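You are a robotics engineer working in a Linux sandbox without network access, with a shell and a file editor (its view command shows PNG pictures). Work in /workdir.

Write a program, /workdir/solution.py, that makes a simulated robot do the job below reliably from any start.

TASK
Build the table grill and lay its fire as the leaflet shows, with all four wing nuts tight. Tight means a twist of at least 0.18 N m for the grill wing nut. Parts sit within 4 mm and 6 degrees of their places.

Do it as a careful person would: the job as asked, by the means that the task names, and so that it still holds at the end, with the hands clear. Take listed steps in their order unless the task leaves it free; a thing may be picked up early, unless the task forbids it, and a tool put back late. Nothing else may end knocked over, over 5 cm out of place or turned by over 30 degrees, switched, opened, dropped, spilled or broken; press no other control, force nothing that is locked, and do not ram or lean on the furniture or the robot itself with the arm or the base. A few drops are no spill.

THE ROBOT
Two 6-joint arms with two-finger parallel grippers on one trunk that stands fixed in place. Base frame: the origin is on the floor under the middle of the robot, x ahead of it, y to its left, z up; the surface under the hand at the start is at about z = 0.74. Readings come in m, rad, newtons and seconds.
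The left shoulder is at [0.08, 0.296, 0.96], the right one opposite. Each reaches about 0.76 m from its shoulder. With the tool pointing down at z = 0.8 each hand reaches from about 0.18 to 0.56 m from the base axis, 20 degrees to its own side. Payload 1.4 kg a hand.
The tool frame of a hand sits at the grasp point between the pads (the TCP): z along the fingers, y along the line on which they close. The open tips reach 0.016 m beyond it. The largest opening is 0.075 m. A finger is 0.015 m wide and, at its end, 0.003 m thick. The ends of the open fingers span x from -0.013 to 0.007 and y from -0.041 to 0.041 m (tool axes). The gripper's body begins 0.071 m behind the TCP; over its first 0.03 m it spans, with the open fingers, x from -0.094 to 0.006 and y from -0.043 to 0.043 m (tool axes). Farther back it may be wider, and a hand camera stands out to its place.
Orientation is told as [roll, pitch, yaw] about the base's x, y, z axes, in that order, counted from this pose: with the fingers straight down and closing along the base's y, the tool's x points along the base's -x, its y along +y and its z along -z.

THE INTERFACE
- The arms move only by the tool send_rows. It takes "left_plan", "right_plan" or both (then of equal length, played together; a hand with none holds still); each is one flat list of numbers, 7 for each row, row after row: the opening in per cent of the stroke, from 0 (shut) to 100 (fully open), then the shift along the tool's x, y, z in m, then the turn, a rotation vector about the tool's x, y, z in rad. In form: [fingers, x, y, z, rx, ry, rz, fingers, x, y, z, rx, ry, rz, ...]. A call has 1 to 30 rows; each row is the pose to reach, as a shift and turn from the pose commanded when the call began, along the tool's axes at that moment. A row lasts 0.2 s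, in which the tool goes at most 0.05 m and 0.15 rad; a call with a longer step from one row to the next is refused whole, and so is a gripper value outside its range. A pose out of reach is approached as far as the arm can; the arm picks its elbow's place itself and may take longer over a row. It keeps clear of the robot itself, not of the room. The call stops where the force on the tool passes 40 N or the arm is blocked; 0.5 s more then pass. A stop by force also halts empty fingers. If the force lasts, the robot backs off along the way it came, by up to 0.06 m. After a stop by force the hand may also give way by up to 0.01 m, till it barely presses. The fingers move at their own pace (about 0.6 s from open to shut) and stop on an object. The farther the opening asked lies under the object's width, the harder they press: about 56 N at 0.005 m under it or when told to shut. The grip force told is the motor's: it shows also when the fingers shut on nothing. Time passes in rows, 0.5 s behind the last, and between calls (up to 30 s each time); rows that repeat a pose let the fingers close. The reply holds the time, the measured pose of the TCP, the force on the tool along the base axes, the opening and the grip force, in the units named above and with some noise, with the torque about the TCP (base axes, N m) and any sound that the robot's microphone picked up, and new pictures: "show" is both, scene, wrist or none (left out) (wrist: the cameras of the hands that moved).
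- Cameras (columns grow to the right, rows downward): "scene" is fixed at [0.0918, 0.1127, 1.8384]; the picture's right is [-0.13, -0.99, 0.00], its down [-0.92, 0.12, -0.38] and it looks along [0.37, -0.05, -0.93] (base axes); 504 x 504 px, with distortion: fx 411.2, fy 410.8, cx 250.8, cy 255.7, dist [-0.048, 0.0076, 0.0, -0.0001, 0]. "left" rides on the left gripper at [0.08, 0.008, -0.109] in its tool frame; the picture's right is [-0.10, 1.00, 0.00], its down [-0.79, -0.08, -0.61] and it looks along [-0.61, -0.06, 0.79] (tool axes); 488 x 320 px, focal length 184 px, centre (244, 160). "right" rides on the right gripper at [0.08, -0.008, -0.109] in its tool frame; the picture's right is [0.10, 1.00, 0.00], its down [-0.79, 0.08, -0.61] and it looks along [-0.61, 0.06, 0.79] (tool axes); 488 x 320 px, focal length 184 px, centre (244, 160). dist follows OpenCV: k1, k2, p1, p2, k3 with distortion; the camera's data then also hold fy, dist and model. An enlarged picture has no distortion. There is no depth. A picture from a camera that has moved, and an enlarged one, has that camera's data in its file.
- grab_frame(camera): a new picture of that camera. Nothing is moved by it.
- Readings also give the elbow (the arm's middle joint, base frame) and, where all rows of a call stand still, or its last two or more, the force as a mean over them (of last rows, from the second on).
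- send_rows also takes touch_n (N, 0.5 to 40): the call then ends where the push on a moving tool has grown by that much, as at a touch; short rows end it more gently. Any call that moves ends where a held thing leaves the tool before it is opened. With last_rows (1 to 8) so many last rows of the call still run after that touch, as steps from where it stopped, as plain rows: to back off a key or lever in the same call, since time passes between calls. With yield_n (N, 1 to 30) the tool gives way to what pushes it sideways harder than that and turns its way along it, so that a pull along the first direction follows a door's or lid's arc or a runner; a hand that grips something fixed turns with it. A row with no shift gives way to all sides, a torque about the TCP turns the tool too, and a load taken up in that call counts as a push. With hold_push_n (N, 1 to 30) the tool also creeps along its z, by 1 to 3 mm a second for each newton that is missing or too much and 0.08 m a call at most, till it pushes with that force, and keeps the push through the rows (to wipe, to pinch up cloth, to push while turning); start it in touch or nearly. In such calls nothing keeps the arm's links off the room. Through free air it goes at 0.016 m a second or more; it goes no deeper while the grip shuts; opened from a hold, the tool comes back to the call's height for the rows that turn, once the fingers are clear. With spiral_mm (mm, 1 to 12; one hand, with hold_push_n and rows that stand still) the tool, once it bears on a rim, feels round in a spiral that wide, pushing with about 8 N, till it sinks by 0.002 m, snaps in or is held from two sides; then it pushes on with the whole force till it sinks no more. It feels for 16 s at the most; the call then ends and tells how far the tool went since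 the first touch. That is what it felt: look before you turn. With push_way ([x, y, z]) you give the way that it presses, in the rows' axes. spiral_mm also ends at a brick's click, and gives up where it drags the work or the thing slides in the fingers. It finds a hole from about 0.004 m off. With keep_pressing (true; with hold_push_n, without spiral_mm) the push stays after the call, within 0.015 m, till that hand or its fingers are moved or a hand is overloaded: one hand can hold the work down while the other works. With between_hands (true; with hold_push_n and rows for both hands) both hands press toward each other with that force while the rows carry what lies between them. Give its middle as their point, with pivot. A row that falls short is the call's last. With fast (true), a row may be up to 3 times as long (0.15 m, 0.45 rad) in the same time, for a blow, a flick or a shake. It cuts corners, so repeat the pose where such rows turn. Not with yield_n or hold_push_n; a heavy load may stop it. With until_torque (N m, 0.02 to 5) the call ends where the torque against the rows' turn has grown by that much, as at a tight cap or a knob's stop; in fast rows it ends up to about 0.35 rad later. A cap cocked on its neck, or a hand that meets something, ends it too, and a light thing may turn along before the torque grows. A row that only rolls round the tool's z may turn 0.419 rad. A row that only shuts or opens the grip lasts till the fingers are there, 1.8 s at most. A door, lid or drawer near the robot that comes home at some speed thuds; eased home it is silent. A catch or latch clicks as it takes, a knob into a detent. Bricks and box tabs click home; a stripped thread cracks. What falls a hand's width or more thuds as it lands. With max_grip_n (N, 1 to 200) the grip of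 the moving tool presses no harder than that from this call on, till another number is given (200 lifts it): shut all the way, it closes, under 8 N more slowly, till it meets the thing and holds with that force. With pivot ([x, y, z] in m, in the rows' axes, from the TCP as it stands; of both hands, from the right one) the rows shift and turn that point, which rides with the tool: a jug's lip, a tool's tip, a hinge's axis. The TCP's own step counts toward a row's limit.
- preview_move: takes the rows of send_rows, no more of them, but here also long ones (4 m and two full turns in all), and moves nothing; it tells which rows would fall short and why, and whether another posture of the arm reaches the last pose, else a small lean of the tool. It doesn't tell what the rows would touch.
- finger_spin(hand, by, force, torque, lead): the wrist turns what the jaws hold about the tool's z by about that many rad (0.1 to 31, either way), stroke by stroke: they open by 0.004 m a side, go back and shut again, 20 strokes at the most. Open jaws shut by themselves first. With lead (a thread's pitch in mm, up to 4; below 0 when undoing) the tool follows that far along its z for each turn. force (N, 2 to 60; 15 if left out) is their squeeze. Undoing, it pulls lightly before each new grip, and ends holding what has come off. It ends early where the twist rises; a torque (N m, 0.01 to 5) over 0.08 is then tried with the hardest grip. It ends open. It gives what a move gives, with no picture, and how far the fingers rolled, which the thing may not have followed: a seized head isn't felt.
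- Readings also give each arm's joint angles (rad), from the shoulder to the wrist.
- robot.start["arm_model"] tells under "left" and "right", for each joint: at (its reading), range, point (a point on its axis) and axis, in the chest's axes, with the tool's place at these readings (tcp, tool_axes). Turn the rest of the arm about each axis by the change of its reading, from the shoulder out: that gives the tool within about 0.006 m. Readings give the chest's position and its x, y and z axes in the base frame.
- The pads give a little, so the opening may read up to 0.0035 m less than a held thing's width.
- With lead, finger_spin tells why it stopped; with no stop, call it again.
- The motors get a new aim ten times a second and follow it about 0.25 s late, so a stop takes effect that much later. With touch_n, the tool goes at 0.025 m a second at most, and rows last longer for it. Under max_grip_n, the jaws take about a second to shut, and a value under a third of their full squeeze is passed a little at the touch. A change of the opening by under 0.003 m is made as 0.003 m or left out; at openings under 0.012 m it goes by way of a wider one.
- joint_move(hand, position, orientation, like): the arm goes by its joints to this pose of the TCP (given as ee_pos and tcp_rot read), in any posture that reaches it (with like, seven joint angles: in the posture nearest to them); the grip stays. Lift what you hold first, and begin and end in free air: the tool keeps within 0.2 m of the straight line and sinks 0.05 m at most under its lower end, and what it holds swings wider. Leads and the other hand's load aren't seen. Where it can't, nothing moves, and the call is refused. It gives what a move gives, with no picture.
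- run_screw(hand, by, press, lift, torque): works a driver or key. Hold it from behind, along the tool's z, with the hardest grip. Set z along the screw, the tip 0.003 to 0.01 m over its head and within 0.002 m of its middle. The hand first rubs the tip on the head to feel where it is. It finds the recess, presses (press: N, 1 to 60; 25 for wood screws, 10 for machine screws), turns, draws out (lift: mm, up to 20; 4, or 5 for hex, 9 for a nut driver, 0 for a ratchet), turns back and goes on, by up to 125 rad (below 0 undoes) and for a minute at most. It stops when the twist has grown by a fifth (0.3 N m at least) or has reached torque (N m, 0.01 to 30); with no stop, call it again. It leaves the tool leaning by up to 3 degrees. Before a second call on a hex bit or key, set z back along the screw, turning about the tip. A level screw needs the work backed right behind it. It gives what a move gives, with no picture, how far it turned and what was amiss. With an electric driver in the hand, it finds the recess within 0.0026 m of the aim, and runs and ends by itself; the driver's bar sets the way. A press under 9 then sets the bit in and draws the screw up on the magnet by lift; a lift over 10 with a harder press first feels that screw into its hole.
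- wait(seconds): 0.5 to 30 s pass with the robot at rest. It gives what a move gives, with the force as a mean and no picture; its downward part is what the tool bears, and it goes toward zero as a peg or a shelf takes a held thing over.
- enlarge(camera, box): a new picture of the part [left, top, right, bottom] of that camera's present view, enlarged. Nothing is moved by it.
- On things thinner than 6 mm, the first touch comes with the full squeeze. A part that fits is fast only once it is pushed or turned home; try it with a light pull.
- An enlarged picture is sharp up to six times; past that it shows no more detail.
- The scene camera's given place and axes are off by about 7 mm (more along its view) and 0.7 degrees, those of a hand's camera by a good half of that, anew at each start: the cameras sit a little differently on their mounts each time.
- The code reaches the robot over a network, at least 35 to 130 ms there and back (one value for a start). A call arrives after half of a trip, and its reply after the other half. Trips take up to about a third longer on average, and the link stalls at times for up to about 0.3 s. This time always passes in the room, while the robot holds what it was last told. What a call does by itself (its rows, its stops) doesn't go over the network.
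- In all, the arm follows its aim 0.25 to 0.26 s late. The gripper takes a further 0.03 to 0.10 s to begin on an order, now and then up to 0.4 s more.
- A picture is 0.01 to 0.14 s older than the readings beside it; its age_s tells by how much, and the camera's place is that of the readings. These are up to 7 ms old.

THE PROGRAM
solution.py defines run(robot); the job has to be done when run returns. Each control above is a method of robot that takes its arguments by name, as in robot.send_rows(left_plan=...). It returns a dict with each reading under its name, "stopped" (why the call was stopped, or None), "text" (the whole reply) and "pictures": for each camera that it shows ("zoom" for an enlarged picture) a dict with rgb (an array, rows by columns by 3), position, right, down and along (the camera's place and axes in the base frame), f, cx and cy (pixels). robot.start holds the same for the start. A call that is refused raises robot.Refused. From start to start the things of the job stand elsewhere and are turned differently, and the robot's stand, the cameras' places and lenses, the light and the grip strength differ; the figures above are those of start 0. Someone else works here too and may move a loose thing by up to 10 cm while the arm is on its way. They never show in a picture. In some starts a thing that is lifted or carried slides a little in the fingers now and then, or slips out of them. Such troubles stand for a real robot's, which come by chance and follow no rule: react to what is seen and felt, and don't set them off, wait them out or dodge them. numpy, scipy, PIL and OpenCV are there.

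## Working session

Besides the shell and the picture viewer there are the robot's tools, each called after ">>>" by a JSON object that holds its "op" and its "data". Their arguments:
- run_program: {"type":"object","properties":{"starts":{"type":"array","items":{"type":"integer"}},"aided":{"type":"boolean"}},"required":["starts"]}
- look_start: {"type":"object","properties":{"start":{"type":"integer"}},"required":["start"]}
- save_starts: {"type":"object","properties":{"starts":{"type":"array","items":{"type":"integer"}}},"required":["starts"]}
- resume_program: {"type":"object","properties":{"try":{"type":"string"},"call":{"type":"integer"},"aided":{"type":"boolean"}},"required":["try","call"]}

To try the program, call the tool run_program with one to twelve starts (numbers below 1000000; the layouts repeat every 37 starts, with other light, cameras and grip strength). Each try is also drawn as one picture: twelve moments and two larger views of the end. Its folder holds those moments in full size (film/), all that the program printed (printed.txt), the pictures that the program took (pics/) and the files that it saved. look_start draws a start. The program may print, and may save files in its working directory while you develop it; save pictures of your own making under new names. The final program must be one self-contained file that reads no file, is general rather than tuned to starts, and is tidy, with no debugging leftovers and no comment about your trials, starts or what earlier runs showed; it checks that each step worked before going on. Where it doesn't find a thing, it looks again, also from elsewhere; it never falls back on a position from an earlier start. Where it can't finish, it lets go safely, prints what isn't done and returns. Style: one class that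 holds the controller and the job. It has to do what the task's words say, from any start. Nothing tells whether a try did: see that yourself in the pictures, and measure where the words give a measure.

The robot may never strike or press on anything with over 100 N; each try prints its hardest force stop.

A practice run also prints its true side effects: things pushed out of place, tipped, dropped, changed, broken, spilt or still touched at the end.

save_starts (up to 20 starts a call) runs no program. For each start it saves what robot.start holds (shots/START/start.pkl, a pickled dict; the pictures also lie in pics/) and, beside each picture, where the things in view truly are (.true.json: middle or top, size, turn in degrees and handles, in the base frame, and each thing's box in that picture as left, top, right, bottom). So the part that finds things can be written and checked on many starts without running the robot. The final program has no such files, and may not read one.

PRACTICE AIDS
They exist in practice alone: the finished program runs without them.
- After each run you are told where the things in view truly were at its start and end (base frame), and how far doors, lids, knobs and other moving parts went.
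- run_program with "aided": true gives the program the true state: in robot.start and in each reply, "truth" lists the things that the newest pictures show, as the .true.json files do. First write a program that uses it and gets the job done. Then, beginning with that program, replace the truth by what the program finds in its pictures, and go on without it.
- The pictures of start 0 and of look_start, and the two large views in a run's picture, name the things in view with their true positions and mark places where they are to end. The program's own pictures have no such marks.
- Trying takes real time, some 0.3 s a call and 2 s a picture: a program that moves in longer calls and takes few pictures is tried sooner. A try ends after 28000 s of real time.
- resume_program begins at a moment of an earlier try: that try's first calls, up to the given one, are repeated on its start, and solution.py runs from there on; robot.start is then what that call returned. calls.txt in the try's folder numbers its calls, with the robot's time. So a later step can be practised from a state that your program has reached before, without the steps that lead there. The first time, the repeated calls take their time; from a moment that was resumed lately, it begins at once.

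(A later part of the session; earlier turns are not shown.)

```bash
cd /workdir; cat src/3_vision.py src/4_arm.py
```

```text
# ---------------------------------------------------------------- fitting a model to a picture

PITCH = 0.5  # pixels between the samples across an edge
SEEN = 0.5  # the score from which a fit is believed


def view_of(tiles):
    """One view from enlarged pictures of a camera that stood still, with its lens and its told pose."""
    f = max(tile["f"] for tile in tiles)
    boxes = np.array([(np.array([(0, 0), t["rgb"].shape[1::-1]]) - (t["cx"], t["cy"])) * f / t["f"] for t in tiles])
    corner = boxes[:, 0].min(0)
    size = (boxes[:, 1].max(0) - corner).round().astype(int)
    rgb = np.full((size[1], size[0], 3), np.nan, np.float32)
    for tile, box in zip(tiles, boxes):
        scale = f / tile["f"]
        move = np.c_[np.eye(2) * scale, box[0] - corner + (scale - 1) / 2]
        part = cv2.warpAffine(np.float32(tile["rgb"]), move, size.tolist(), borderValue=(np.nan,) * 3)
        both = np.isfinite(rgb + part)[..., 0]
        gain = np.median((rgb[both] + 2) / (part[both] + 2), 0) if both.any() else 1  # each has its own exposure
        rgb = np.where(np.isnan(part), rgb, part * np.float32(gain))
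    return Bag(rgb=cv2.GaussianBlur(np.nan_to_num(rgb), (0, 0), 0.7), f=f, size=size, centre=-corner - 0.5,
               told=told_pose(tiles[0]), faint=0.035)


def told_pose(picture):
    axes = Rotation.from_matrix(np.c_[picture["right"], picture["down"], picture["along"]])
    return pose(picture["position"], axes.as_matrix())


def halved(view):
    rgb = cv2.pyrDown(view.rgb)
    return Bag(rgb=rgb, f=view.f / 2, size=np.array(rgb.shape[1::-1]), centre=view.centre / 2, faint=view.faint)


def project(view, points):
    """Pixels of points given in the camera's frame."""
    return view.centre + view.f * points[..., :2] / np.maximum(points[..., 2:], 1e-4)


def unscreened(points, screens):
    """Which points (camera frame) none of the screens, each (body, pose, margin), hides."""
    free = np.ones(len(points), bool)
    for body, place, margin in screens:
        back = inv(place)
        free[free] = ~hidden(body, back[:3, 3], apply(back, points[free]), margin)
    return free


def visible_edges(view, body, T, screens=(), gap=4.0):
    """Edge points of a body at T (camera frame) that show, about gap pixels apart."""
    towards = inv(T)[:3, 3] - body.points
    front = [(towards * n).sum(1) > 0 for n in (body.first, body.second)]
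    points = apply(T, body.points)
    pixels = project(view, points)
    run = project(view, points + body.tangent @ T[:3, :3].T * body.span[:, None]) - pixels
    keep = np.where(body.soft, front[0] != front[1], front[0] | front[1]) & (points[:, 2] > 0.02)
    index = np.flatnonzero(keep & ((pixels > 3) & (pixels < view.size - 4)).all(1))
    index = index[np.diff(np.cumsum(norm(run[index])) // gap, prepend=-1) > 0]
    return index[unscreened(points[index], [(body, T, -0.00015), *screens])]


def edge_profiles(view, points, tangent, T, reach):
    """Edge strength across each edge point, and the pixels it moves for a step of T."""
    seen = apply(T, points)
    pixels = project(view, seen)
    along = project(view, seen + 1e-4 * tangent @ T[:3, :3].T) - pixels
    along /= norm(along)[:, None] + 1e-12
    across = along[:, ::-1] * (-1, 1)
    half = int(reach / PITCH) + 1
    offsets = np.arange(-half, half + 1) * PITCH
    colour = 0
    for shift in (-1.5, 0, 1.5):
        at = ((pixels + shift * along)[:, None] + offsets[:, None] * across[:, None]).astype(np.float32)
        colour = colour + cv2.remap(view.rgb, at, None, cv2.INTER_CUBIC, borderMode=cv2.BORDER_REPLICATE) / 3
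    slope = (colour[:, 2:] - colour[:, :-2]) / (2 * PITCH)
    colour = cv2.blur(colour, (9, 1))[:, 1:-1] + 10
    level = norm(colour)
    shade = (slope * colour).sum(2) / level
    tint = np.maximum((slope ** 2).sum(2) - shade ** 2, 0)
    strength = np.sqrt(shade ** 2 + 9 * tint) / (cv2.dilate(level, np.ones((1, 13))) + 20)
    push = np.c_[across, -(across * seen[:, :2]).sum(1) / seen[:, 2]] * view.f / seen[:, 2:] @ T[:3, :3]
    return strength / view.faint, np.c_[push, np.cross(points, push)]


def peaks_of(strength):
    """Offsets (pixels) and merits (0 to 1) of the edges along each profile."""
    before, here, after = strength[:, :-2], strength[:, 1:-1], strength[:, 2:]
    bend = np.minimum(before + after - 2 * here, -1e-9)
    offset = np.arange(here.shape[1]) - here.shape[1] // 2 + np.clip((before - after) / (2 * bend), -1, 1)
    return offset * PITCH, np.where((here >= before) & (here > after), here ** 2 / (here ** 2 + 1), 0)


def refine(peaks, slope, guess, widths):
    """Refine a step, in units of which 1 is likely, so that the edge points lie on edges."""
    offset, merit = peaks
    rows = np.arange(len(slope))
    for width in widths:
        fit = merit * np.exp(-0.5 * ((offset - (slope @ guess)[:, None]) / width) ** 2)
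        best = fit.argmax(1)
        weight = fit[rows, best] * 0.15
        information = slope.T @ (slope * weight[:, None]) + np.eye(len(guess))
        guess = np.linalg.solve(information, slope.T @ (weight * offset[rows, best]))
    return guess, fit[rows, best], information


def coarse_step(view, points, tangent, T, spread):
    """Search the three ways in which the likely steps move the picture most."""
    pick = np.linspace(0, len(points) - 1, min(len(points), 260)).astype(int)
    points, tangent = points[pick], tangent[pick]
    slope = edge_profiles(view, points, tangent, T, 1)[1] @ spread
    _, sizes, ways = np.linalg.svd(slope / np.sqrt(len(slope)), full_matrices=False)
    for _ in range(4):
        if np.prod(np.maximum(sizes[:3], 1)) > 300:
            view, sizes = halved(view), sizes / 2
    strength, slope = edge_profiles(view, points, tangent, T, min(4.5 * norm(sizes) + 4, 120))
    peaks, slope = peaks_of(strength), slope @ spread
    merit = cv2.GaussianBlur(cv2.dilate(peaks[1].astype(np.float32), np.ones((1, 5))), (0, 0), 2, sigmaY=1e-3)
    axes = [np.linspace(-3, 3, 2 * int(2.5 * s) + 1) if s > 0.4 else [0.0] for s in np.minimum(sizes[:3], 20)]
    grid = np.stack(np.meshgrid(*axes, indexing="ij"), -1).reshape(-1, 3)
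    grid = (grid[norm(grid) <= 3.3] @ ways[:3]).astype(np.float32)
    scores = np.zeros(len(grid), np.float32)
    for row, move in zip(merit, (slope / PITCH).astype(np.float32)):
        scores += row.take((grid @ move + len(row) / 2).astype(np.int32), mode="clip")
    scores = scores / len(merit) - 0.004 * norm(grid) ** 2
    found = []
    for _ in range(min(8, len(grid))):
        guess = grid[scores.argmax()]
        scores[norm((grid - guess) @ ways.T * sizes) < 2.5] = -1
        guess, fit, _ = refine(peaks, slope, guess, (3, 2.5, 2, 2, 1.5, 1.5, 1.2, 1.2))
        found.append((fit.mean() - 0.004 * guess @ guess, guess))
    return max(found, key=lambda pair: pair[0])[1]


def align(view, items, start, spread, screens=(), gap=4.0):
    """Move a frame (given in the camera's) till the edges of the items in it match the picture.

    Items are (body, pose in the frame); spread (6 x 6) maps unit normal numbers to likely steps of the frame.
    """
    T, moved = start, np.zeros(6)
    for widths in (None, (2.5, 2, 1.5, 1.5, 1.2, 1.2), (1.2, 1, 0.8, 0.8, 0.8)):
        points, tangent = [], []
        for i, (body, place) in enumerate(items):
            others = [(b, T @ p, -0.00015) for j, (b, p) in enumerate(items) if j != i]
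            index = visible_edges(view, body, T @ place, [*others, *screens], gap)
            points.append(apply(place, body.points[index]))
            tangent.append(body.tangent[index] @ place[:3, :3].T)
        points, tangent = np.vstack(points), np.vstack(tangent)
        if len(points) < 12:
            return Bag(T=start, score=0.0, points=points[:0], fits=points[:0, 0], moved=moved * 0)
        if widths is None:
            moved = coarse_step(view, points, tangent, T, spread)
        else:
            strength, slope = edge_profiles(view, points, tangent, T, 7)
            (offset, merit), slope = peaks_of(strength), slope @ spread
            moved, fits, information = refine((offset + (slope @ moved)[:, None], merit), slope, moved, widths)
        T = start @ step(spread @ moved)
    return Bag(T=T, score=float(fits.mean()), points=points, fits=fits, moved=moved, information=information)


# ---------------------------------------------------------------- finding things on the table

WORK_AREA = np.array([(0.13, -0.62), (0.84, 0.74)])
SWEEP = np.array([(0.6, -0.1), (0.6, -0.36), (0.42, -0.36), (0.25, -0.36), (0.25, -0.1), (0.42, -0.1),
                  (0.42, 0.18), (0.25, 0.18), (0.25, 0.46), (0.42, 0.46), (0.6, 0.46), (0.6, 0.18)])
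LOOKALIKES = {"bowl": [flat(0, 0, 0, PI)], "leg stand": [flat(x, 0, 0) for x in (0.044, -0.044)],
              "leaflet": [flat(0, y, 0) for y in (0.045, -0.045, 0.09, -0.09)]}


def tint_of(rgb):
    level = np.log(np.maximum(rgb, 0) + 4)
    return np.stack([level[..., 0] - level[..., 1], level[..., 1] - level[..., 2], level[..., 1]], -1)


def layer(view, eye, picture, z, area, cell):
    """The picture as it falls on a level plane, with rows along x and columns along y."""
    lens = np.array([[view.f, 0, view.centre[0]], [0, view.f, view.centre[1]], [0, 0, 1]])
    plane = np.array([[0, cell, area[0, 0]], [cell, 0, area[0, 1]], [0, 0, z], [0, 0, 1]])
    size = ((area[1] - area[0]) / cell).astype(int)[::-1]
    return cv2.warpPerspective(picture, lens @ inv(eye)[:3] @ plane, size.tolist(),
                               flags=cv2.INTER_LINEAR | cv2.WARP_INVERSE_MAP, borderValue=(np.nan,) * 3)


def table_tint(view, eye, mask):
    """The usual tint of the wood that a view shows beside the masked pixels."""
    rgb = np.where(mask[..., None], np.nan, view.rgb)
    tints = tint_of(layer(view, eye, rgb, TABLE, np.array([(0.22, -0.5), (0.7, 0.6)]), 0.004))
    tints = tints[(tints[..., :2].min(2) > 0.05) & (tints[..., 0] < 0.6)]
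    return np.median(tints, 0) if len(tints) else np.zeros(3)


def likeness(tints, colour):
    """How well tints, less that of the table, agree with a colour (0 to 1)."""
    return np.nan_to_num(np.exp(-0.5 * (((tints - colour[0]) / colour[1]) ** 2).sum(-1))).astype(np.float32)


def edge_field(tints):
    """Edges as complex numbers: the angle is twice that of the edge, the size up to 1."""
    tints = tints * np.float32((2, 2, 1))
    slope = cv2.Sobel(tints, -1, 0, 1, scale=0.125) + 1j * cv2.Sobel(tints, -1, 1, 0, scale=0.125)
    slope = np.nan_to_num(slope)
    square, power = -(slope ** 2).sum(2), (abs(slope) ** 2).sum(2)
    real, imaginary, power = [cv2.GaussianBlur(m, (0, 0), 0.6) for m in (square.real, square.imag, power)]
    return ((real + 1j * imaginary) / (power + 0.06 ** 2)).astype(np.complex64)


def outline(view, points):
    return cv2.convexHull(project(view, points).clip(-1e4, 1e4).astype(np.int32))


def covered(view, screens):
    """The pixels that the screens cover, or that are blank."""
    mask = np.uint8(view.rgb.max(2) < 1)
    for body, place, _ in screens:
        for corners in body.solids:
            seen = apply(place, corners)
            front, back = seen[seen[:, 2] > 0.02], seen[seen[:, 2] <= 0.02, None]
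            cuts = front + (back - front) * (front[:, 2:] - 0.02) / (front - back)[..., 2:]
            if len(front):
                cv2.fillConvexPoly(mask, outline(view, np.r_[front, cuts.reshape(-1, 3)]), 1)
    return cv2.dilate(mask, np.ones((5, 5))) > 0


def likely_spots(view, eye, name, rest, area, mask, wood, count):
    """Poses at which a kind of thing, lying in its rest pose on the table, agrees best with the view."""
    body = KINDS[name].looks
    radius = norm(apply(rest, body.box)[:, :2]).max()
    cell = max(0.002, radius / 45)
    above = Bag(f=1000.0, centre=np.zeros(2) + 500, size=np.zeros(2) + 1000)
    index = visible_edges(above, body, pose((0, 0, 1), (PI, 0, 0)) @ rest, gap=2)
    index = index[abs(body.tangent[index] @ rest[2, :3]) < 0.3]
    index = np.random.default_rng(0).permutation(index)[:70]
    edges, tangent = apply(rest, body.points[index]), body.tangent[index] @ rest[:3, :3].T
    inner = apply(rest, body.inner[:24])
    bounds = area + np.array([[-1], [1]]) * (radius + 2 * cell)
    pixels = cell * view.f / norm(eye[:3, 3] - (*area.mean(0), TABLE))
    tints = tint_of(cv2.GaussianBlur(view.rgb, (0, 0), 0.35 * pixels)) - wood
    tints[mask] = np.nan
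    levels = [(points[:, 2] / (2 * cell)).round().astype(int) for points in (edges, inner)]
    fields = {k: edge_field(layer(view, eye, tints, TABLE + 2 * cell * k, bounds, cell)) for k in set(levels[0])}
    alike = likeness(tints, KINDS[name].colour)
    colours = {k: np.nan_to_num(layer(view, eye, alike, TABLE + 2 * cell * k, bounds, cell)) for k in set(levels[1])}
    rows, columns = ((area[1] - area[0]) / cell).astype(int)

    def window(picture, point):
        i, j = ((point[:2] + area[0] - bounds[0]) / cell).round().astype(int)
        return picture[i:i + rows, j:j + columns]

    period = KINDS[name].period if rest[2, 2] > 0.99 else 2 * PI
    yaws = np.linspace(-period / 2, period / 2, int(period * radius / (1.8 * cell)) + 1, endpoint=False)
    best, best_yaw = np.full((rows, columns), -1, np.float32), np.zeros((rows, columns), np.float32)
    for yaw in yaws[abs(yaws) < 0.6] if name == "leaflet" else yaws:
        turn = flat(0, 0, 0, yaw)
        phases = np.exp(-2j * (np.arctan2(tangent[:, 1], tangent[:, 0]) + yaw)).astype(np.complex64)
        edge = sum(window(fields[k], p) * phase for k, p, phase in zip(levels[0], apply(turn, edges), phases)).real
        colour = sum(window(colours[k], p) for k, p in zip(levels[1], apply(turn, inner)))
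        score = edge / len(edges) * (0.25 + colour / len(inner))
        best_yaw[score > best] = yaw
        best = np.maximum(best, score)
    spots, near = [], int(max(0.008, radius / 6) / cell)
    for _ in range(count):
        i, j = np.unravel_index(best.argmax(), best.shape)
        if best[i, j] > 0.08:
            spots.append(flat(*(area[0] + cell * np.array((i, j))), TABLE, best_yaw[i, j]) @ rest)
        best[max(i - near, 0):i + near + 1, max(j - near, 0):j + near + 1] = -1
    return spots


def contrast(view, name, T, mask, wood):
    """How much more the colour of a kind shows on its outline at T (camera frame) than round it."""
    this = KINDS[name]
    corners = outline(view, apply(T, np.vstack(this.looks.solids)))[:, 0].astype(float)
    rim = np.vstack([corners + (np.roll(corners, 1, 0) - corners) * share for share in (0.25, 0.5, 0.75)])
    outward = rim - corners.mean(0)
    rim += outward / (norm(outward)[:, None] + 1e-9) * (2 + 0.005 * view.f / T[2, 3])
    shares = []
    for pixels in (project(view, apply(T, this.looks.inner)), rim):
        u, v = pixels[((pixels >= 0) & (pixels < view.size - 1)).all(1)].round().astype(int).T
        alike = likeness(tint_of(view.rgb[v, u]) - wood, this.colour)[~mask[v, u]]
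        shares.append(alike.sum() / max(len(alike), 0.7 * len(pixels)))
    return shares[0] - 0.7 * shares[1]


def exposure(view, name, T, screens):
    """Whether the view shows enough of a kind of thing at T (camera frame) to know it by (0 to 1)."""
    points = apply(T, KINDS[name].looks.inner)
    pixels = project(view, points)
    share = np.mean(((pixels > 0) & (pixels < view.size)).all(1) & unscreened(points, screens))
    return min(share / (0.45 if name == "leaflet" else 0.7), 1)


def recognise(view, eye, name, screens, area=WORK_AREA, rest=np.eye(4), count=6):
    """Merits and poses of the places where the view may show a kind of thing; screens are the known things."""
    mask, found = covered(view, screens), []
    wood = table_tint(view, eye, mask)
    spots = likely_spots(view, eye, name, rest, area, mask, wood, count)
    if name in LOOKALIKES and rest[2, 2] > 0.99:
        spots = [spot @ other for spot in spots[:3] for other in (np.eye(4), *LOOKALIKES[name])]
    for spot in spots:
        spread = spread_of((4, 10 if name == "leaflet" else 4, 1.5), (5, 5, 50 if name == "plate" else 100))
        spread = carry(inv(rest)) @ np.diag(spread)
        fit = align(view, [(KINDS[name].looks, np.eye(4))], inv(eye) @ spot, spread, screens)
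        found.append((fit.score * (0.5 + contrast(view, name, fit.T, mask, wood)), eye @ fit.T))
    return sorted(found, key=lambda pair: -pair[0])
# ---------------------------------------------------------------- arm and hand

# Joint angles count from the posture with the upper arm upright and the fingers down.
AXES = np.eye(3)[[2, 1, 1, 1, 0, 2]]
LINKS = np.array([(20, 0, 41), (0, 0, 264), (245, 0, 60), (0, 0, -74), (0, 0, 0), (-44, 0, -166.3)]) * MM
LIMITS = np.array([(-2.58, -1.53, -1.05, -3.1, -1.53, -2.06), (2.58, 2.06, 1.48, -0.035, 1.53, 2.06)])
DOWN = pose(turn=(0, PI, 0))
FRICTION = np.array([5, 14, 10, 9, 11, 7.5]) * MM  # rad by which a moving joint trails its aim
LANDING = 0.0025  # rad by which that varies
STIFFNESS = np.array([80, 80, 80, 10, 10, 10])  # N m for each rad
# What the joint readings miss (rad): offset, sag for each N m, a slowly changing rest, and rattle.
JOINT_ERRORS = np.array([[30] * 6, [5, 5, 5, 20, 20, 20], [4.5] * 6, [0.8] * 6]) * MM
STROKE = 0.075
HOVER = 0.045
LEAN = 0.09
PRESS = 12  # N on a part's top to draw it along
PAD = np.array([1.2, 0, 11]) * MM  # the point between the pads that grips, in the tool's frame
JAWS = PAD + np.array([(0, 20, 0), (0, -20, 0), (0, 0, -20)]) * MM

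# Sections of a finger: z, back and front x, inner and outer distance from the pad's face.
SECTIONS = [[(x, y, z) for x in (back, 7) for y in (inner, outer)] for z, back, inner, outer in (
    (16, -4, 0, 2.8), (-10.8, -25.7, 0, 7.7), (-45, -56.6, 3, 21), (-71, -94, 3, 28))]
FINGER = [np.array(a + b, float) for a, b in zip(SECTIONS, SECTIONS[1:])]
FINGER_ENDS = prism([(x, y) for x in (-4, 7) for y in (-2.8, 2.8)], 16, 16) * MM
FINGERS = [shape([solid * (1, side, 1) for solid in FINGER], spacing=3) for side in (1, -1)]
PALM = shape([block((-94, 8), 44, (-135, -71)), block((-85, -3), 40, (-210, -135)),
              block((8, 104), 24, (-135, -94))], spacing=20)
HOUSING = shape([block((-94, 8), 44, (-135, -71))], spacing=20)
LIMB = shape([block((-50, 310), 42, 50)], spacing=50)


def finger_tip(side):
    """The end of a finger, of which only the outline is looked for."""
    body = shape([solid * (1, side, 1) for solid in FINGER[:2]], spacing=1)
    height = body.points[:, 2]
    keep = (height > -0.036) & ((abs(body.tangent[:, 2]) > 0.3) | (height > 0.0155))
    for field in ("points", "tangent", "first", "second", "soft", "span"):
        setattr(body, field, getattr(body, field)[keep])
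    body.soft[:] = True
    return body


FINGER_TIPS = [finger_tip(1), finger_tip(-1)]


def finger_places(width):
    return [flat(0, side * width / 2, 0) for side in (1, -1)]


def chain(q):
    """The tool's pose and the joints' points and axes, from the arm's foot."""
    T, points, axes = np.eye(4), [], []
    for angle, axis, link in zip(q, AXES, LINKS):
        points.append(T[:3, 3])
        axes.append(T[:3, :3] @ axis)
        T = T @ pose(turn=axis * angle) @ pose(link)
    return T @ DOWN, np.array(points), np.array(axes)


def joints_for(T):
    """Joint angles for one or many tool poses given from the arm's foot; not numbers where out of reach."""
    R = T[..., :3, :3] @ DOWN[:3, :3]
    x, y, z = np.moveaxis(T[..., :3, 3] - R @ LINKS[5], -1, 0)
    swing = np.arctan2(y, x)
    cos, sin = np.cos(swing)[..., None], np.sin(swing)[..., None]
    ahead, aside = cos * R[..., 0, :] + sin * R[..., 1, :], cos * R[..., 1, :] - sin * R[..., 0, :]
    pitch = np.arctan2(ahead[..., 2], R[..., 2, 2])
    out = np.hypot(x, y) - LINKS[0, 0] - LINKS[3, 2] * np.sin(pitch)
    up = z - LINKS[0, 2] - LINKS[3, 2] * np.cos(pitch)
    upper, fore = norm(LINKS[1:3])
    with np.errstate(invalid="ignore"):
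        bend = np.arccos((out ** 2 + up ** 2 - upper ** 2 - fore ** 2) / (2 * upper * fore))
    shoulder = np.arctan2(out, up) - np.arctan2(fore * np.sin(bend), upper + fore * np.cos(bend))
    elbow = bend - np.arctan2(LINKS[2, 0], LINKS[2, 2])
    return np.stack([swing, shoulder, elbow, pitch - shoulder - elbow, -np.arcsin(aside[..., 2].clip(-1, 1)),
                     np.arctan2(aside[..., 0], aside[..., 1])], -1)


def leeway(q):
    """How far one or many postures are from the nearest joint limit."""
    return np.nan_to_num(np.minimum(q - LIMITS[0], LIMITS[1] - q).min(-1), nan=-1)


def bearing(q, force):
    """By how much the joints are aimed beyond a posture for the fingers to exert a force."""
    tool, points, axes = chain(q)
    return np.cross(axes, apply(tool, PAD) - points) @ force / STIFFNESS


def error_weights(q):
    """How much each of the joint errors counts in a posture; sag goes by the torque of the arm's weight."""
    tool, points, axes = chain(q)
    masses = [(1.2, points[1:3].mean(0)), (1.0, points[2:4].mean(0)), (0.4, points[4]), (0.35, points[5]),
              (0.7, apply(tool, (-0.03, 0, -0.09)))]
    weights = np.ones((4, 6))
    for j in range(6):
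        moment = sum(mass * (centre - points[j]) for mass, centre in masses[max(j - 1, 0):])
        weights[1, j] = 9.8 * np.cross(UP, moment) @ axes[j]
    return weights


def tool_pose(position, yaw=0.0, tilt=0.0):
    """A tool pointing down, turned by the yaw, with the fingers tilted away from its camera's side."""
    return flat(*position, yaw) @ pose(turn=(0, -tilt, 0)) @ DOWN


@cache
def grips_of(name):
    """All tool poses that take and that then hold a kind of part (in its frame), with the widths and the costs.

    A thin part may be taken with the tool leaning across it, since the pads square it up.
    """
    this, grips = KINDS[name], []
    for *point, angle, width, cost in this.grips:
        for side, tilt in product((PI / 2, -PI / 2), np.radians(np.arange(-60, 61, 7.5))):
            hold = tool_pose(np.array(point) * MM, angle + side, tilt)
            for lean in LEAN * np.arange(-this.lean, this.lean + 1):
                grips.append((hold @ pose(turn=(lean, 0, 0)) @ pose(-PAD), hold @ pose(-PAD), width * MM,
                              cost + 8 * abs(lean)))
    return [np.array(column) for column in zip(*grips)]


def pressing(point, way, lean, roll):
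    """The tool's pose with the shut fingers' ends on a point, leaning so that they point a way over the table."""
    turn = pose(turn=lean * np.array([np.sin(way), -np.cos(way), 0])) @ tool_pose((0, 0, 0), way + roll)
    ends = apply(turn, FINGER_ENDS)
    return pose(point - ends[ends[:, 2] < ends[:, 2].min() + 0.0005].mean(0)) @ turn


def between(start, end, shares):
    """Poses on the straight way from one pose to another."""
    turn = rotvec(inv(start) @ end)
    return np.array([pose(start[:3, 3] + share * (end - start)[:3, 3], (start @ pose(turn=share * turn))[:3, :3])
                     for share in shares])


def row_lengths(postures, shift, turn):
    """How many rows of this shift and turn each step of a path takes."""
    tools = [chain(q)[0] for q in postures]
    steps = np.array([unstep(inv(a) @ b) for a, b in zip(tools, tools[1:])])
    return np.maximum(norm(steps[:, :3]) / shift, norm(steps[:, 3:]) / turn)


def resampled(postures, lengths, marks):
    """The postures at these marks along a path whose steps have the given lengths."""
    return np.array([np.interp(marks, np.r_[0, np.cumsum(lengths)], joint) for joint in np.transpose(postures)]).T


def fine(postures, size=0.08):
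    """The same path in steps of at most this many rad."""
    lengths = abs(np.diff(postures, axis=0)).max(1) / size + 1e-9
    marks = np.r_[0, np.cumsum(lengths)]
    return resampled(postures, lengths, np.union1d(marks, np.arange(0, marks[-1])))


def paced(postures, speed):
    """A posture for each row along a path, with a soft start and a soft end."""
    postures = fine(postures)
    lengths = row_lengths(postures, 0.04 * speed, 0.125 * speed) + 1e-9
    count = int(lengths.sum() + 2.5) if lengths.sum() > 0.33 else 1
    rows = np.arange(count)
    shares = np.cumsum(np.minimum(1, np.minimum((rows + 1) / 2, (count - rows) / 3)))
    return resampled(postures, lengths, shares / shares[-1] * lengths.sum())


def hand_clearance(tool, width, cloud, load=None, far=0.02):
    """How far the hand, with its load (body, pose in the tool), stays from the cloud and the table."""
    points = apply(inv(tool), cloud)
    points = points[norm(points) < 0.25]
    folded = np.c_[points[:, 0], abs(points[:, 1]) - width / 2, points[:, 2]]
    corners = [*(np.vstack(FINGERS[i].solids) + (0, side * width / 2, 0) for i, side in enumerate((1, -1))),
               *PALM.solids]
    room = min(clearance(FINGERS[0], folded, far), clearance(PALM, points, far + 0.004) - 0.004)
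    if load:
        room = min(room, clearance(load[0], apply(inv(load[1]), points), far))
        corners.append(apply(load[1], load[0].box))
    return min(room, apply(tool, np.vstack(corners))[:, 2].min() - TABLE)
```

```bash
cd /workdir; cat src/5_job.py
```

```text
# ---------------------------------------------------------------- the controller and the job

class GrillBuilder:
    """Keeps the estimate of robot and parts, moves the arms and carries out the leaflet's steps.

    A frame has a parent (none for the room), a place in it, and a slice of the filter's covariance.
    """

    def __init__(self, robot):
        self.robot = robot
        self.frames, self.things, self.cov = [], [], np.zeros((0, 0))
        self.plate, self.reply = None, robot.start
        self.sites, self.clues, self.phantoms, self.tried = [], [], [], []
        self.scene = self.add_frame("scene", None, told_pose(robot.start["pictures"]["scene"]), spread_of(7, 12))
        self.arms = [self.add_arm(name, side) for name, side in (("left", 1), ("right", -1))]
        self.add_thing("trunk", None, np.eye(4), spread_of(0.1, 0.1))

    # ------------------------------------------------------------ the estimate

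    def add_frame(self, name, parent, place, spread, **more):
        first = len(self.cov)
        self.cov = block_diag(self.cov, np.diag(np.square(spread)))
        self.frames.append(Bag(at=slice(first, len(self.cov)), name=name, parent=parent, place=place, **more))
        return self.frames[-1]

    def add_thing(self, name, parent, place, spread):
        self.things.append(self.add_frame(f"{name} {len(self.frames)}", parent, place, spread, kind=name,
                                          body=KINDS[name].body, seat=None, turned=0.0, tight=False))
        return self.things[-1]

    def add_arm(self, name, side):
        start = self.robot.start
        foot = pose(np.add(start["chest position"], start["arm_model"][name]["point"][0]))
        told = self.told_tool(start, name)
        mount = inv(told) @ told_pose(start["pictures"][name])
        q = joints_for(inv(foot) @ told)
        base = self.add_frame(f"{name} base", None, foot, spread_of(3, 10))
        joints = self.add_frame(f"{name} joints", base, None, JOINT_ERRORS.ravel(), q=q, errors=np.zeros((4, 6)))
        tool = self.add_frame(f"{name} tool", joints, np.eye(4), spread_of(5, 35))
        camera = self.add_frame(name, tool, mount, spread_of((3, 3, 6), 6))
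        return Bag(name=name, side=side, foot=foot, mount=mount, base=base, joints=joints, tool=tool, camera=camera,
                   aim=None, bias=np.zeros(6), friction=FRICTION, opening=STROKE, width=start[f"{name}_grip_width"],
                   held=None, plan=None, empty_bias=None, parked=False)

    @staticmethod
    def told_tool(reply, name):
        return pose(reply[f"{name}_ee_pos"], Rotation.from_euler("xyz", reply[f"{name}_tcp_rot"]).as_matrix()) @ DOWN

    def where(self, frame):
        """A frame's pose in the room."""
        if frame is None:
            return np.eye(4)
        if frame.place is None:
            return self.where(frame.parent) @ chain(frame.q + self.joint_error(frame))[0]
        return self.where(frame.parent) @ frame.place

    @staticmethod
    def joint_error(joints):
        return (joints.errors * error_weights(joints.q)).sum(0)

    def influence(self, frame):
        """How each of the filter's errors moves a frame, as a step of the room."""
        if frame is None:
            return np.zeros((6, len(self.cov)))
        moves = self.influence(frame.parent)
        if frame.place is None:
            _, points, axes = chain(frame.q + self.joint_error(frame))
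            turns = carry(self.where(frame.parent)) @ np.c_[np.cross(points, axes), axes].T
            moves[:, frame.at] = np.hstack([turns * weights for weights in error_weights(frame.q)])
        else:
            moves[:, frame.at] = carry(self.where(frame))
        return moves

    def correct(self, change):
        for frame in self.frames:
            if frame.place is None:
                frame.errors = frame.errors + change[frame.at].reshape(4, 6)
            else:
                frame.place = frame.place @ step(change[frame.at])

    def doubt(self, frame, spread, about=np.eye(4)):
        """Add uncertainty to a frame, given at a pose in its own axes."""
        moves = carry(about) * spread
        self.cov[frame.at, frame.at] += moves @ moves.T

    def put(self, frame, parent, place, spread, about=np.eye(4)):
        """Start the estimate of a frame anew."""
        frame.parent, frame.place = parent, place
        self.cov[frame.at] = self.cov[:, frame.at] = 0
        self.doubt(frame, spread, about)

    def note_posture(self, arm, told):
        """Take a new reading of the tool; the passing joint errors fade with the way that was gone."""
        joints = arm.joints
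        q = joints_for(inv(arm.foot) @ told)
        if np.isnan(q).any():
            return
        keep = np.repeat(np.exp(-abs(q - joints.q).sum() / np.array([np.inf, np.inf, 1.0, 0.006])), 6)
        joints.q, joints.errors = q, joints.errors * keep.reshape(4, 6)
        self.cov[joints.at] *= keep[:, None]
        self.cov[:, joints.at] *= keep
        self.cov[joints.at, joints.at] += np.diag(JOINT_ERRORS.ravel() ** 2 * (1 - keep ** 2))

    # ------------------------------------------------------------ seeing

    def picture(self, camera, box, zoom):
        """A view of a box of a camera's picture, pieced together from enlargements."""
        size = np.array(self.robot.start["pictures"][camera.name]["rgb"].shape[1::-1])
        low, high = np.clip(box, 0, size)
        tile = np.ceil(size / np.clip((size / np.maximum(high - low, 1)).min(), zoom, 5.9))
        spare = np.maximum(tile - (high - low), 0) / 2
        first, last = np.clip([low - spare, high + spare - tile], 0, size - tile)
        counts = np.ceil((last - first - 4).clip(0) / (tile - 6)).astype(int) + 1
        tiles = [self.robot.enlarge(camera=camera.name, box=[int(n) for n in (u, v, u + tile[0], v + tile[1])])
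                 ["pictures"]["zoom"] for u in np.linspace(first[0], last[0], counts[0])
                 for v in np.linspace(first[1], last[1], counts[1])]
        view = view_of(tiles)
        view.camera = camera
        for arm in self.arms:
            if camera is arm.camera:
                self.note_posture(arm, view.told @ inv(arm.mount))
        return view

    def picture_of(self, camera, points, margin=0.008, zoom=1.9):
        """A view that holds these points of the room as far as the camera sees them."""
        lens = self.robot.start["pictures"][camera.name]
        seen = apply(inv(self.where(camera)), points)
        pixels = project(Bag(f=lens["f"], centre=np.array([lens["cx"], lens["cy"]])), seen)
        border = margin * lens["f"] / max(seen[:, 2].mean(), 0.1) + 2
        low, high = pixels.min(0) - border, pixels.max(0) + border
        if camera is not self.scene:
            high[1] = min(high[1], 240)
        return self.picture(camera, (low, high), zoom)

    def screens(self, camera, without=()):
        """What may stand in a camera's way: the things and the hands."""
        back = inv(self.where(camera))
        found = [(thing.body, back @ self.where(thing), 0.0003) for thing in self.things if thing not in without]
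        for arm in self.arms:
            tool = back @ self.where(arm.tool)
            if arm.tool not in without:
                found += [(body, tool @ place, 0.001) for body, place in zip(FINGERS, finger_places(arm.width))]
                found.append((HOUSING if camera is arm.camera else PALM, tool, 0.002))
            if camera is self.scene and not arm.parked:
                _, points, axes = chain(arm.joints.q)
                for start, end in zip(points[1:3], points[2:4]):
                    along = (end - start) / norm(end - start)
                    limb = pose(start, np.c_[along, axes[1], np.cross(along, axes[1])])
                    found.append((LIMB, back @ arm.foot @ limb, 0))
        return found

    def group(self, thing):
        """A thing with all that rides on it."""
        return [thing] + [other for other in self.things if other.parent is thing]

    def fit(self, view, frame, items, screens):
        """Fit items to a view, within what the estimate allows for their frame."""
        eye, T = self.where(view.camera), self.where(frame)
        moves = carry(inv(T)) @ (self.influence(frame) - self.influence(view.camera))
        corners = np.vstack([apply(place, body.box) for body, place in items])
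        ray = np.r_[corners.mean(0) - apply(inv(T), eye[:3, 3]), 0, 0, 0]
        size = norm(np.ptp(corners, axis=0))
        # The models are good to a tenth of a millimetre or two, which tells the more on the distance.
        blur = 0.0002 + 0.0003 * norm(ray)
        noise = np.diag(np.r_[[blur] * 3, [blur / size] * 3] ** 2) + np.outer(ray, ray) * (blur / size) ** 2
        spread = np.linalg.cholesky(moves @ self.cov @ moves.T + noise)
        fit = align(view, items, inv(eye) @ T, spread, screens)
        fit.gain = self.cov @ moves.T @ np.linalg.inv(spread).T
        fit.step = spread @ fit.moved
        return fit

    def measure(self, view, frame, items=None, least=SEEN, wide=False):
        """Update the estimate by a frame's fit in a view. Gives the fit; its score is under least if it failed.

        With wide, a doubtful fit is tried again as if the thing had shifted and the arm erred more than is usual.
        """
        members = [frame] if items else self.group(frame)
        items = items or [(part.body, np.eye(4) if part is frame else part.place) for part in members]
        screens = self.screens(view.camera, members)
        fit = self.fit(view, frame, items, screens)
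        if wide and fit.score < 0.7:
            before = self.cov.copy()
            self.unsettle(frame, view.camera)
            second = self.fit(view, frame, items, screens)
            if second.score > max(fit.score + 0.07, least) and len(second.points) > 0.6 * len(fit.points):
                fit = second
            else:
                self.cov = before
        # After a long step the fit is repeated, since the filter is linear only over short ones.
        if fit.score >= least and (norm(fit.step[:3]) > 0.004 or norm(fit.step[3:]) > 0.03):
            self.correct(fit.gain @ fit.moved)
            fit = self.fit(view, frame, items, self.screens(view.camera, members))
        if fit.score >= least:
            self.correct(fit.gain @ fit.moved)
            self.cov -= fit.gain @ (np.eye(6) - np.linalg.inv(fit.information)) @ fit.gain.T
        return fit

    def unsettle(self, thing, camera):
        """Allow for a thing's having slid in the fingers or on its support, and for an unusual error of the arm."""
        for arm in self.arms:
            if thing is arm.held:
                return self.doubt(thing, spread_of((3, 1, 3), (50, 100, 50)), inv(thing.place) @ pose(PAD))
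        spread = spread_of(2, 50) if thing.parent else spread_of((3, 3, 0.2), (2, 2, 40))
        self.doubt(thing, spread, pose(turn=self.where(thing)[:3, :3].T))
        for arm in self.arms:
            if camera is arm.camera:
                slow = arm.joints.at.start + np.arange(12, 18)
                self.cov[slow, slow] += 0.008 ** 2

    def corners(self, *things):
        return np.vstack([apply(self.where(thing), thing.body.box) for thing in things])

    def look(self, camera, thing, margin=0.008):
        """Picture a thing and measure it. Gives the fit."""
        return self.measure(self.picture_of(camera, self.corners(thing), margin), thing, wide=True)

    # ------------------------------------------------------------ moving

    def call(self, control, **arguments):
        reply = self.reply = getattr(self.robot, control)(**arguments)
        for arm in self.arms:
            self.note_posture(arm, self.told_tool(reply, arm.name))
            arm.width = reply[f"{arm.name}_grip_width"]
        for arm in self.arms:
            if arm.held and (arm.width < 0.0007 or "left the tool" in (reply["stopped"] or "")):
                arm.aim, part = None, arm.held
                self.forget(part)
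                raise RuntimeError(f"the {part.kind} slipped out of the fingers")
        return reply

    def posture(self, arm, tool):
        """The joint readings at which the tool truly has this pose, or these poses."""
        q = joints_for(inv(self.where(arm.base)) @ tool @ inv(arm.tool.place))
        return q - self.joint_error(arm.joints)

    def tools_at(self, arm, postures):
        base, error = self.where(arm.base), self.joint_error(arm.joints)
        return np.array([base @ chain(q + error)[0] @ arm.tool.place for q in postures])

    def anchor(self, arm):
        """Give the arm its aim outright, since rows count from a command that may have drifted from it.

        After a stop, the aim is where the arm stands.
        """
        if arm.aim is None:
            arm.aim = np.clip(arm.joints.q + arm.bias, *LIMITS)
        T = arm.foot @ chain(arm.aim)[0] @ DOWN
        with suppress(self.robot.Refused):
            self.call("joint_move", hand=arm.name, position=T[:3, 3].tolist(),
                      orientation=Rotation.from_matrix(T[:3, :3]).as_euler("xyz").tolist())

    def send(self, arm, aims, **options):
        """Send one row for each of these aims of the joints. Gives the reason if the robot stopped them."""
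        if arm.aim is None:
            self.anchor(arm)
        scale = 3 if options.get("fast") else 1
        path, aims = [arm.aim], np.clip(aims, LIMITS[0] + 0.01, LIMITS[1] - 0.01)
        for aim, length in zip(aims, row_lengths([arm.aim, *aims], 0.047 * scale, 0.143 * scale)):
            path += list(np.linspace(path[-1], aim, int(length) + 2)[1:])
        for first in range(0, len(path) - 1, 30):
            start = inv(chain(path[first])[0])
            rows = [(100 * arm.opening / STROKE, *unstep(start @ chain(q)[0])) for q in path[first + 1:][:30]]
            reply = self.call("send_rows", **{f"{arm.name}_plan": np.ravel(rows).tolist()}, **options)
            if reply["stopped"] or "out of reach" in reply["text"]:
                arm.aim = None
                return reply["stopped"] or "out of reach"
        arm.aim = path[-1]
        return None

    def drive(self, arm, postures, speed=1.0, learn=0.3, force=(0, 0, 0), **options):
        """Follow a path of postures; each moving joint is aimed ahead by what its friction holds it back."""
        if arm.aim is None:
            self.anchor(arm)
        arm.parked = False
        start = trail = arm.joints.q
        aims, play = [], 0.0012
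        for q in paced([start, *postures], speed):
            trail = np.clip(trail, q - play, q + play)
            aims.append(q + arm.bias + arm.friction * (q - trail) / play + bearing(q, force))
        stopped = self.send(arm, aims, **options)
        if not stopped:
            miss = np.where(abs(q - start) > 0.01, q - arm.joints.q, 0).clip(-0.05 * learn, 0.05 * learn)
            arm.bias = np.clip(arm.bias + learn * miss, -0.06, 0.06)
            if not arm.held:
                arm.friction = np.clip(arm.friction + 0.1 * miss * (q - trail) / play, 0.4 * FRICTION, 2 * FRICTION)
        return stopped

    def straight(self, arm, tool, start=None):
        """Postures along the straight way of the tool to a pose."""
        start = self.where(arm.tool) if start is None else start
        way = unstep(inv(start) @ tool)
        count = int(max(norm(way[:3]) / 0.01, norm(way[3:]) / 0.08)) + 1
        return self.posture(arm, between(start, tool, np.arange(1, count + 1) / count))

    def move(self, arm, tool, speed=0.5, **options):
        """Move the tool straight to a pose."""
        postures = self.straight(arm, tool)
        if leeway(postures).min() < -0.01:
            raise RuntimeError(f"the {arm.name} arm cannot reach its aim")
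        return self.drive(arm, postures, speed, **options)

    def nudge(self, arm, tool, points, upward):
        """Bring points of the tool's frame to where that pose has them, by as few joints as pays."""
        _, pivots, axes = chain(arm.joints.q + self.joint_error(arm.joints))
        back = inv(self.where(arm.base))
        here = apply(back @ self.where(arm.tool), points)
        weights = np.array([1, 1, upward]) / np.sqrt(len(points))
        miss = ((apply(back @ tool, points) - here) * weights).ravel()
        levers = np.array([(np.cross(axis, here - pivot) * weights).ravel() for pivot, axis in zip(pivots, axes)]).T
        choices = []
        for joints in (np.arange(1, 64)[:, None] >> np.arange(6)) & 1:
            used = levers * joints
            change = np.linalg.solve(used.T @ used + 0.01 ** 2 * np.eye(6), used.T @ miss)
            choices.append((norm(miss - used @ change) ** 2 + ((used * LANDING) ** 2).sum() / 2, change))
        return self.drive(arm, [arm.joints.q + min(choices, key=lambda choice: choice[0])[1]])

    def miss(self, arm, tool, points=JAWS, upward=1.0):
        """How far points of the tool's frame are at most from where that pose has them."""
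        return norm((apply(tool, points) - apply(self.where(arm.tool), points)) * (1, 1, upward)).max()

    def settle(self, arm, tool, points, within, upward=1.0, tries=5):
        """Nudge till no point is farther than this from its place. Tells whether that was so from the first."""
        for done in range(tries):
            miss = self.miss(arm, tool, points, upward)
            if miss < within:
                return done == 0
            if done == 1 and miss > 0.003:
                self.anchor(arm)
            self.nudge(arm, tool, points, upward)
        return False

    def set_fingers(self, arm, opening, **options):
        arm.opening = float(np.clip(opening, 0, STROKE))
        if arm.aim is None:
            self.anchor(arm)
        return self.send(arm, [arm.aim], **options)

    def cloud(self, *without):
        """Points on the known things."""
        return np.vstack([apply(self.where(thing), thing.body.cloud) for thing in self.things if thing not in without])

    def hazards(self, arm):
        """Points that a travelling hand keeps clear of; it stays high while a tall thing is not yet found."""
        ceiling = np.mgrid[0.42:0.75:0.01, -0.3:0.5:0.01, 0.835:0.84:0.01].reshape(3, -1).T
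        found = self.all("leg stand") and self.all("shield stand")
        return self.cloud(arm.held) if found else np.r_[self.cloud(arm.held), ceiling]

    def lifted(self, arm, tool, level):
        """The tool raised to a level, and drawn toward the arm's foot if it cannot get there otherwise."""
        top = raised(tool, max(level - tool[2, 3], 0))
        inward = (arm.foot - tool)[:3, 3] * (1, 1, 0)
        for pull in np.arange(0, 0.16, 0.015):
            for lean in (0, 0.15, 0.3):
                turn = pose(turn=lean * np.cross(UP, inward) / norm(inward))
                near = pose(top[:3, 3] + pull * inward / norm(inward), (turn @ top)[:3, :3])
                if leeway(self.posture(arm, near)) > 0.02:
                    return near
        return tool

    def route(self, arm, goal, room=0.02):
        """The lowest way through free air to a posture."""
        ends = self.tools_at(arm, [arm.joints.q, goal])
        cloud = self.hazards(arm)
        load = arm.held and (arm.held.body, arm.held.place)
        width, routes = max(arm.width, arm.opening), []
        for level in (TABLE, *(ends[:, 2, 3].min() + np.arange(0.02, 0.2, 0.025))):
            tops = [self.lifted(arm, end, level) for end in ends]
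            path = [arm.joints.q, *self.straight(arm, tops[0], ends[0]), *self.straight(arm, tops[1], ends[1])[::-1]]
            path = np.array([*path, goal])
            path = fine(path[leeway(path) > -0.05], 0.05)
            tools = self.tools_at(arm, path)
            rooms = np.array([hand_clearance(tool, width, cloud, load, room) for tool in tools])
            away = [norm((tools - end)[:, :2, 3]) for end in ends]
            needs = np.minimum(min(rooms[0], 0.005) + 0.4 * away[0], min(rooms[-1], 0.005) + 0.4 * away[1])
            routes.append(((rooms - needs.clip(None, room)).min(), path))
            if routes[-1][0] > -0.002:
                break
        spare, path = max(routes, key=lambda route: route[0])
        if spare < -0.8 * room:
            raise RuntimeError(f"the {arm.name} arm has no free way")
        return path[1:]

    def travel(self, arm, tool):
        """Take the tool through free air to a pose, with the other arm out of the way."""
        self.park(*(other for other in self.arms if other is not arm))
        goal = self.posture(arm, tool)
        if leeway(goal) < -0.01:
            raise RuntimeError(f"the {arm.name} arm cannot reach its aim")
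        stopped = self.drive(arm, self.route(arm, goal))
        if stopped:
            raise RuntimeError(f"the {arm.name} arm was stopped on its way: {stopped}")
        self.anchor(arm)

    def park(self, *arms):
        for arm in arms:
            if not arm.parked:
                aside = joints_for(tool_pose((0.02, 0.28 * arm.side, 0.05), 1.5 * arm.side))
                arm.parked = not self.drive(arm, self.route(arm, aside))
```

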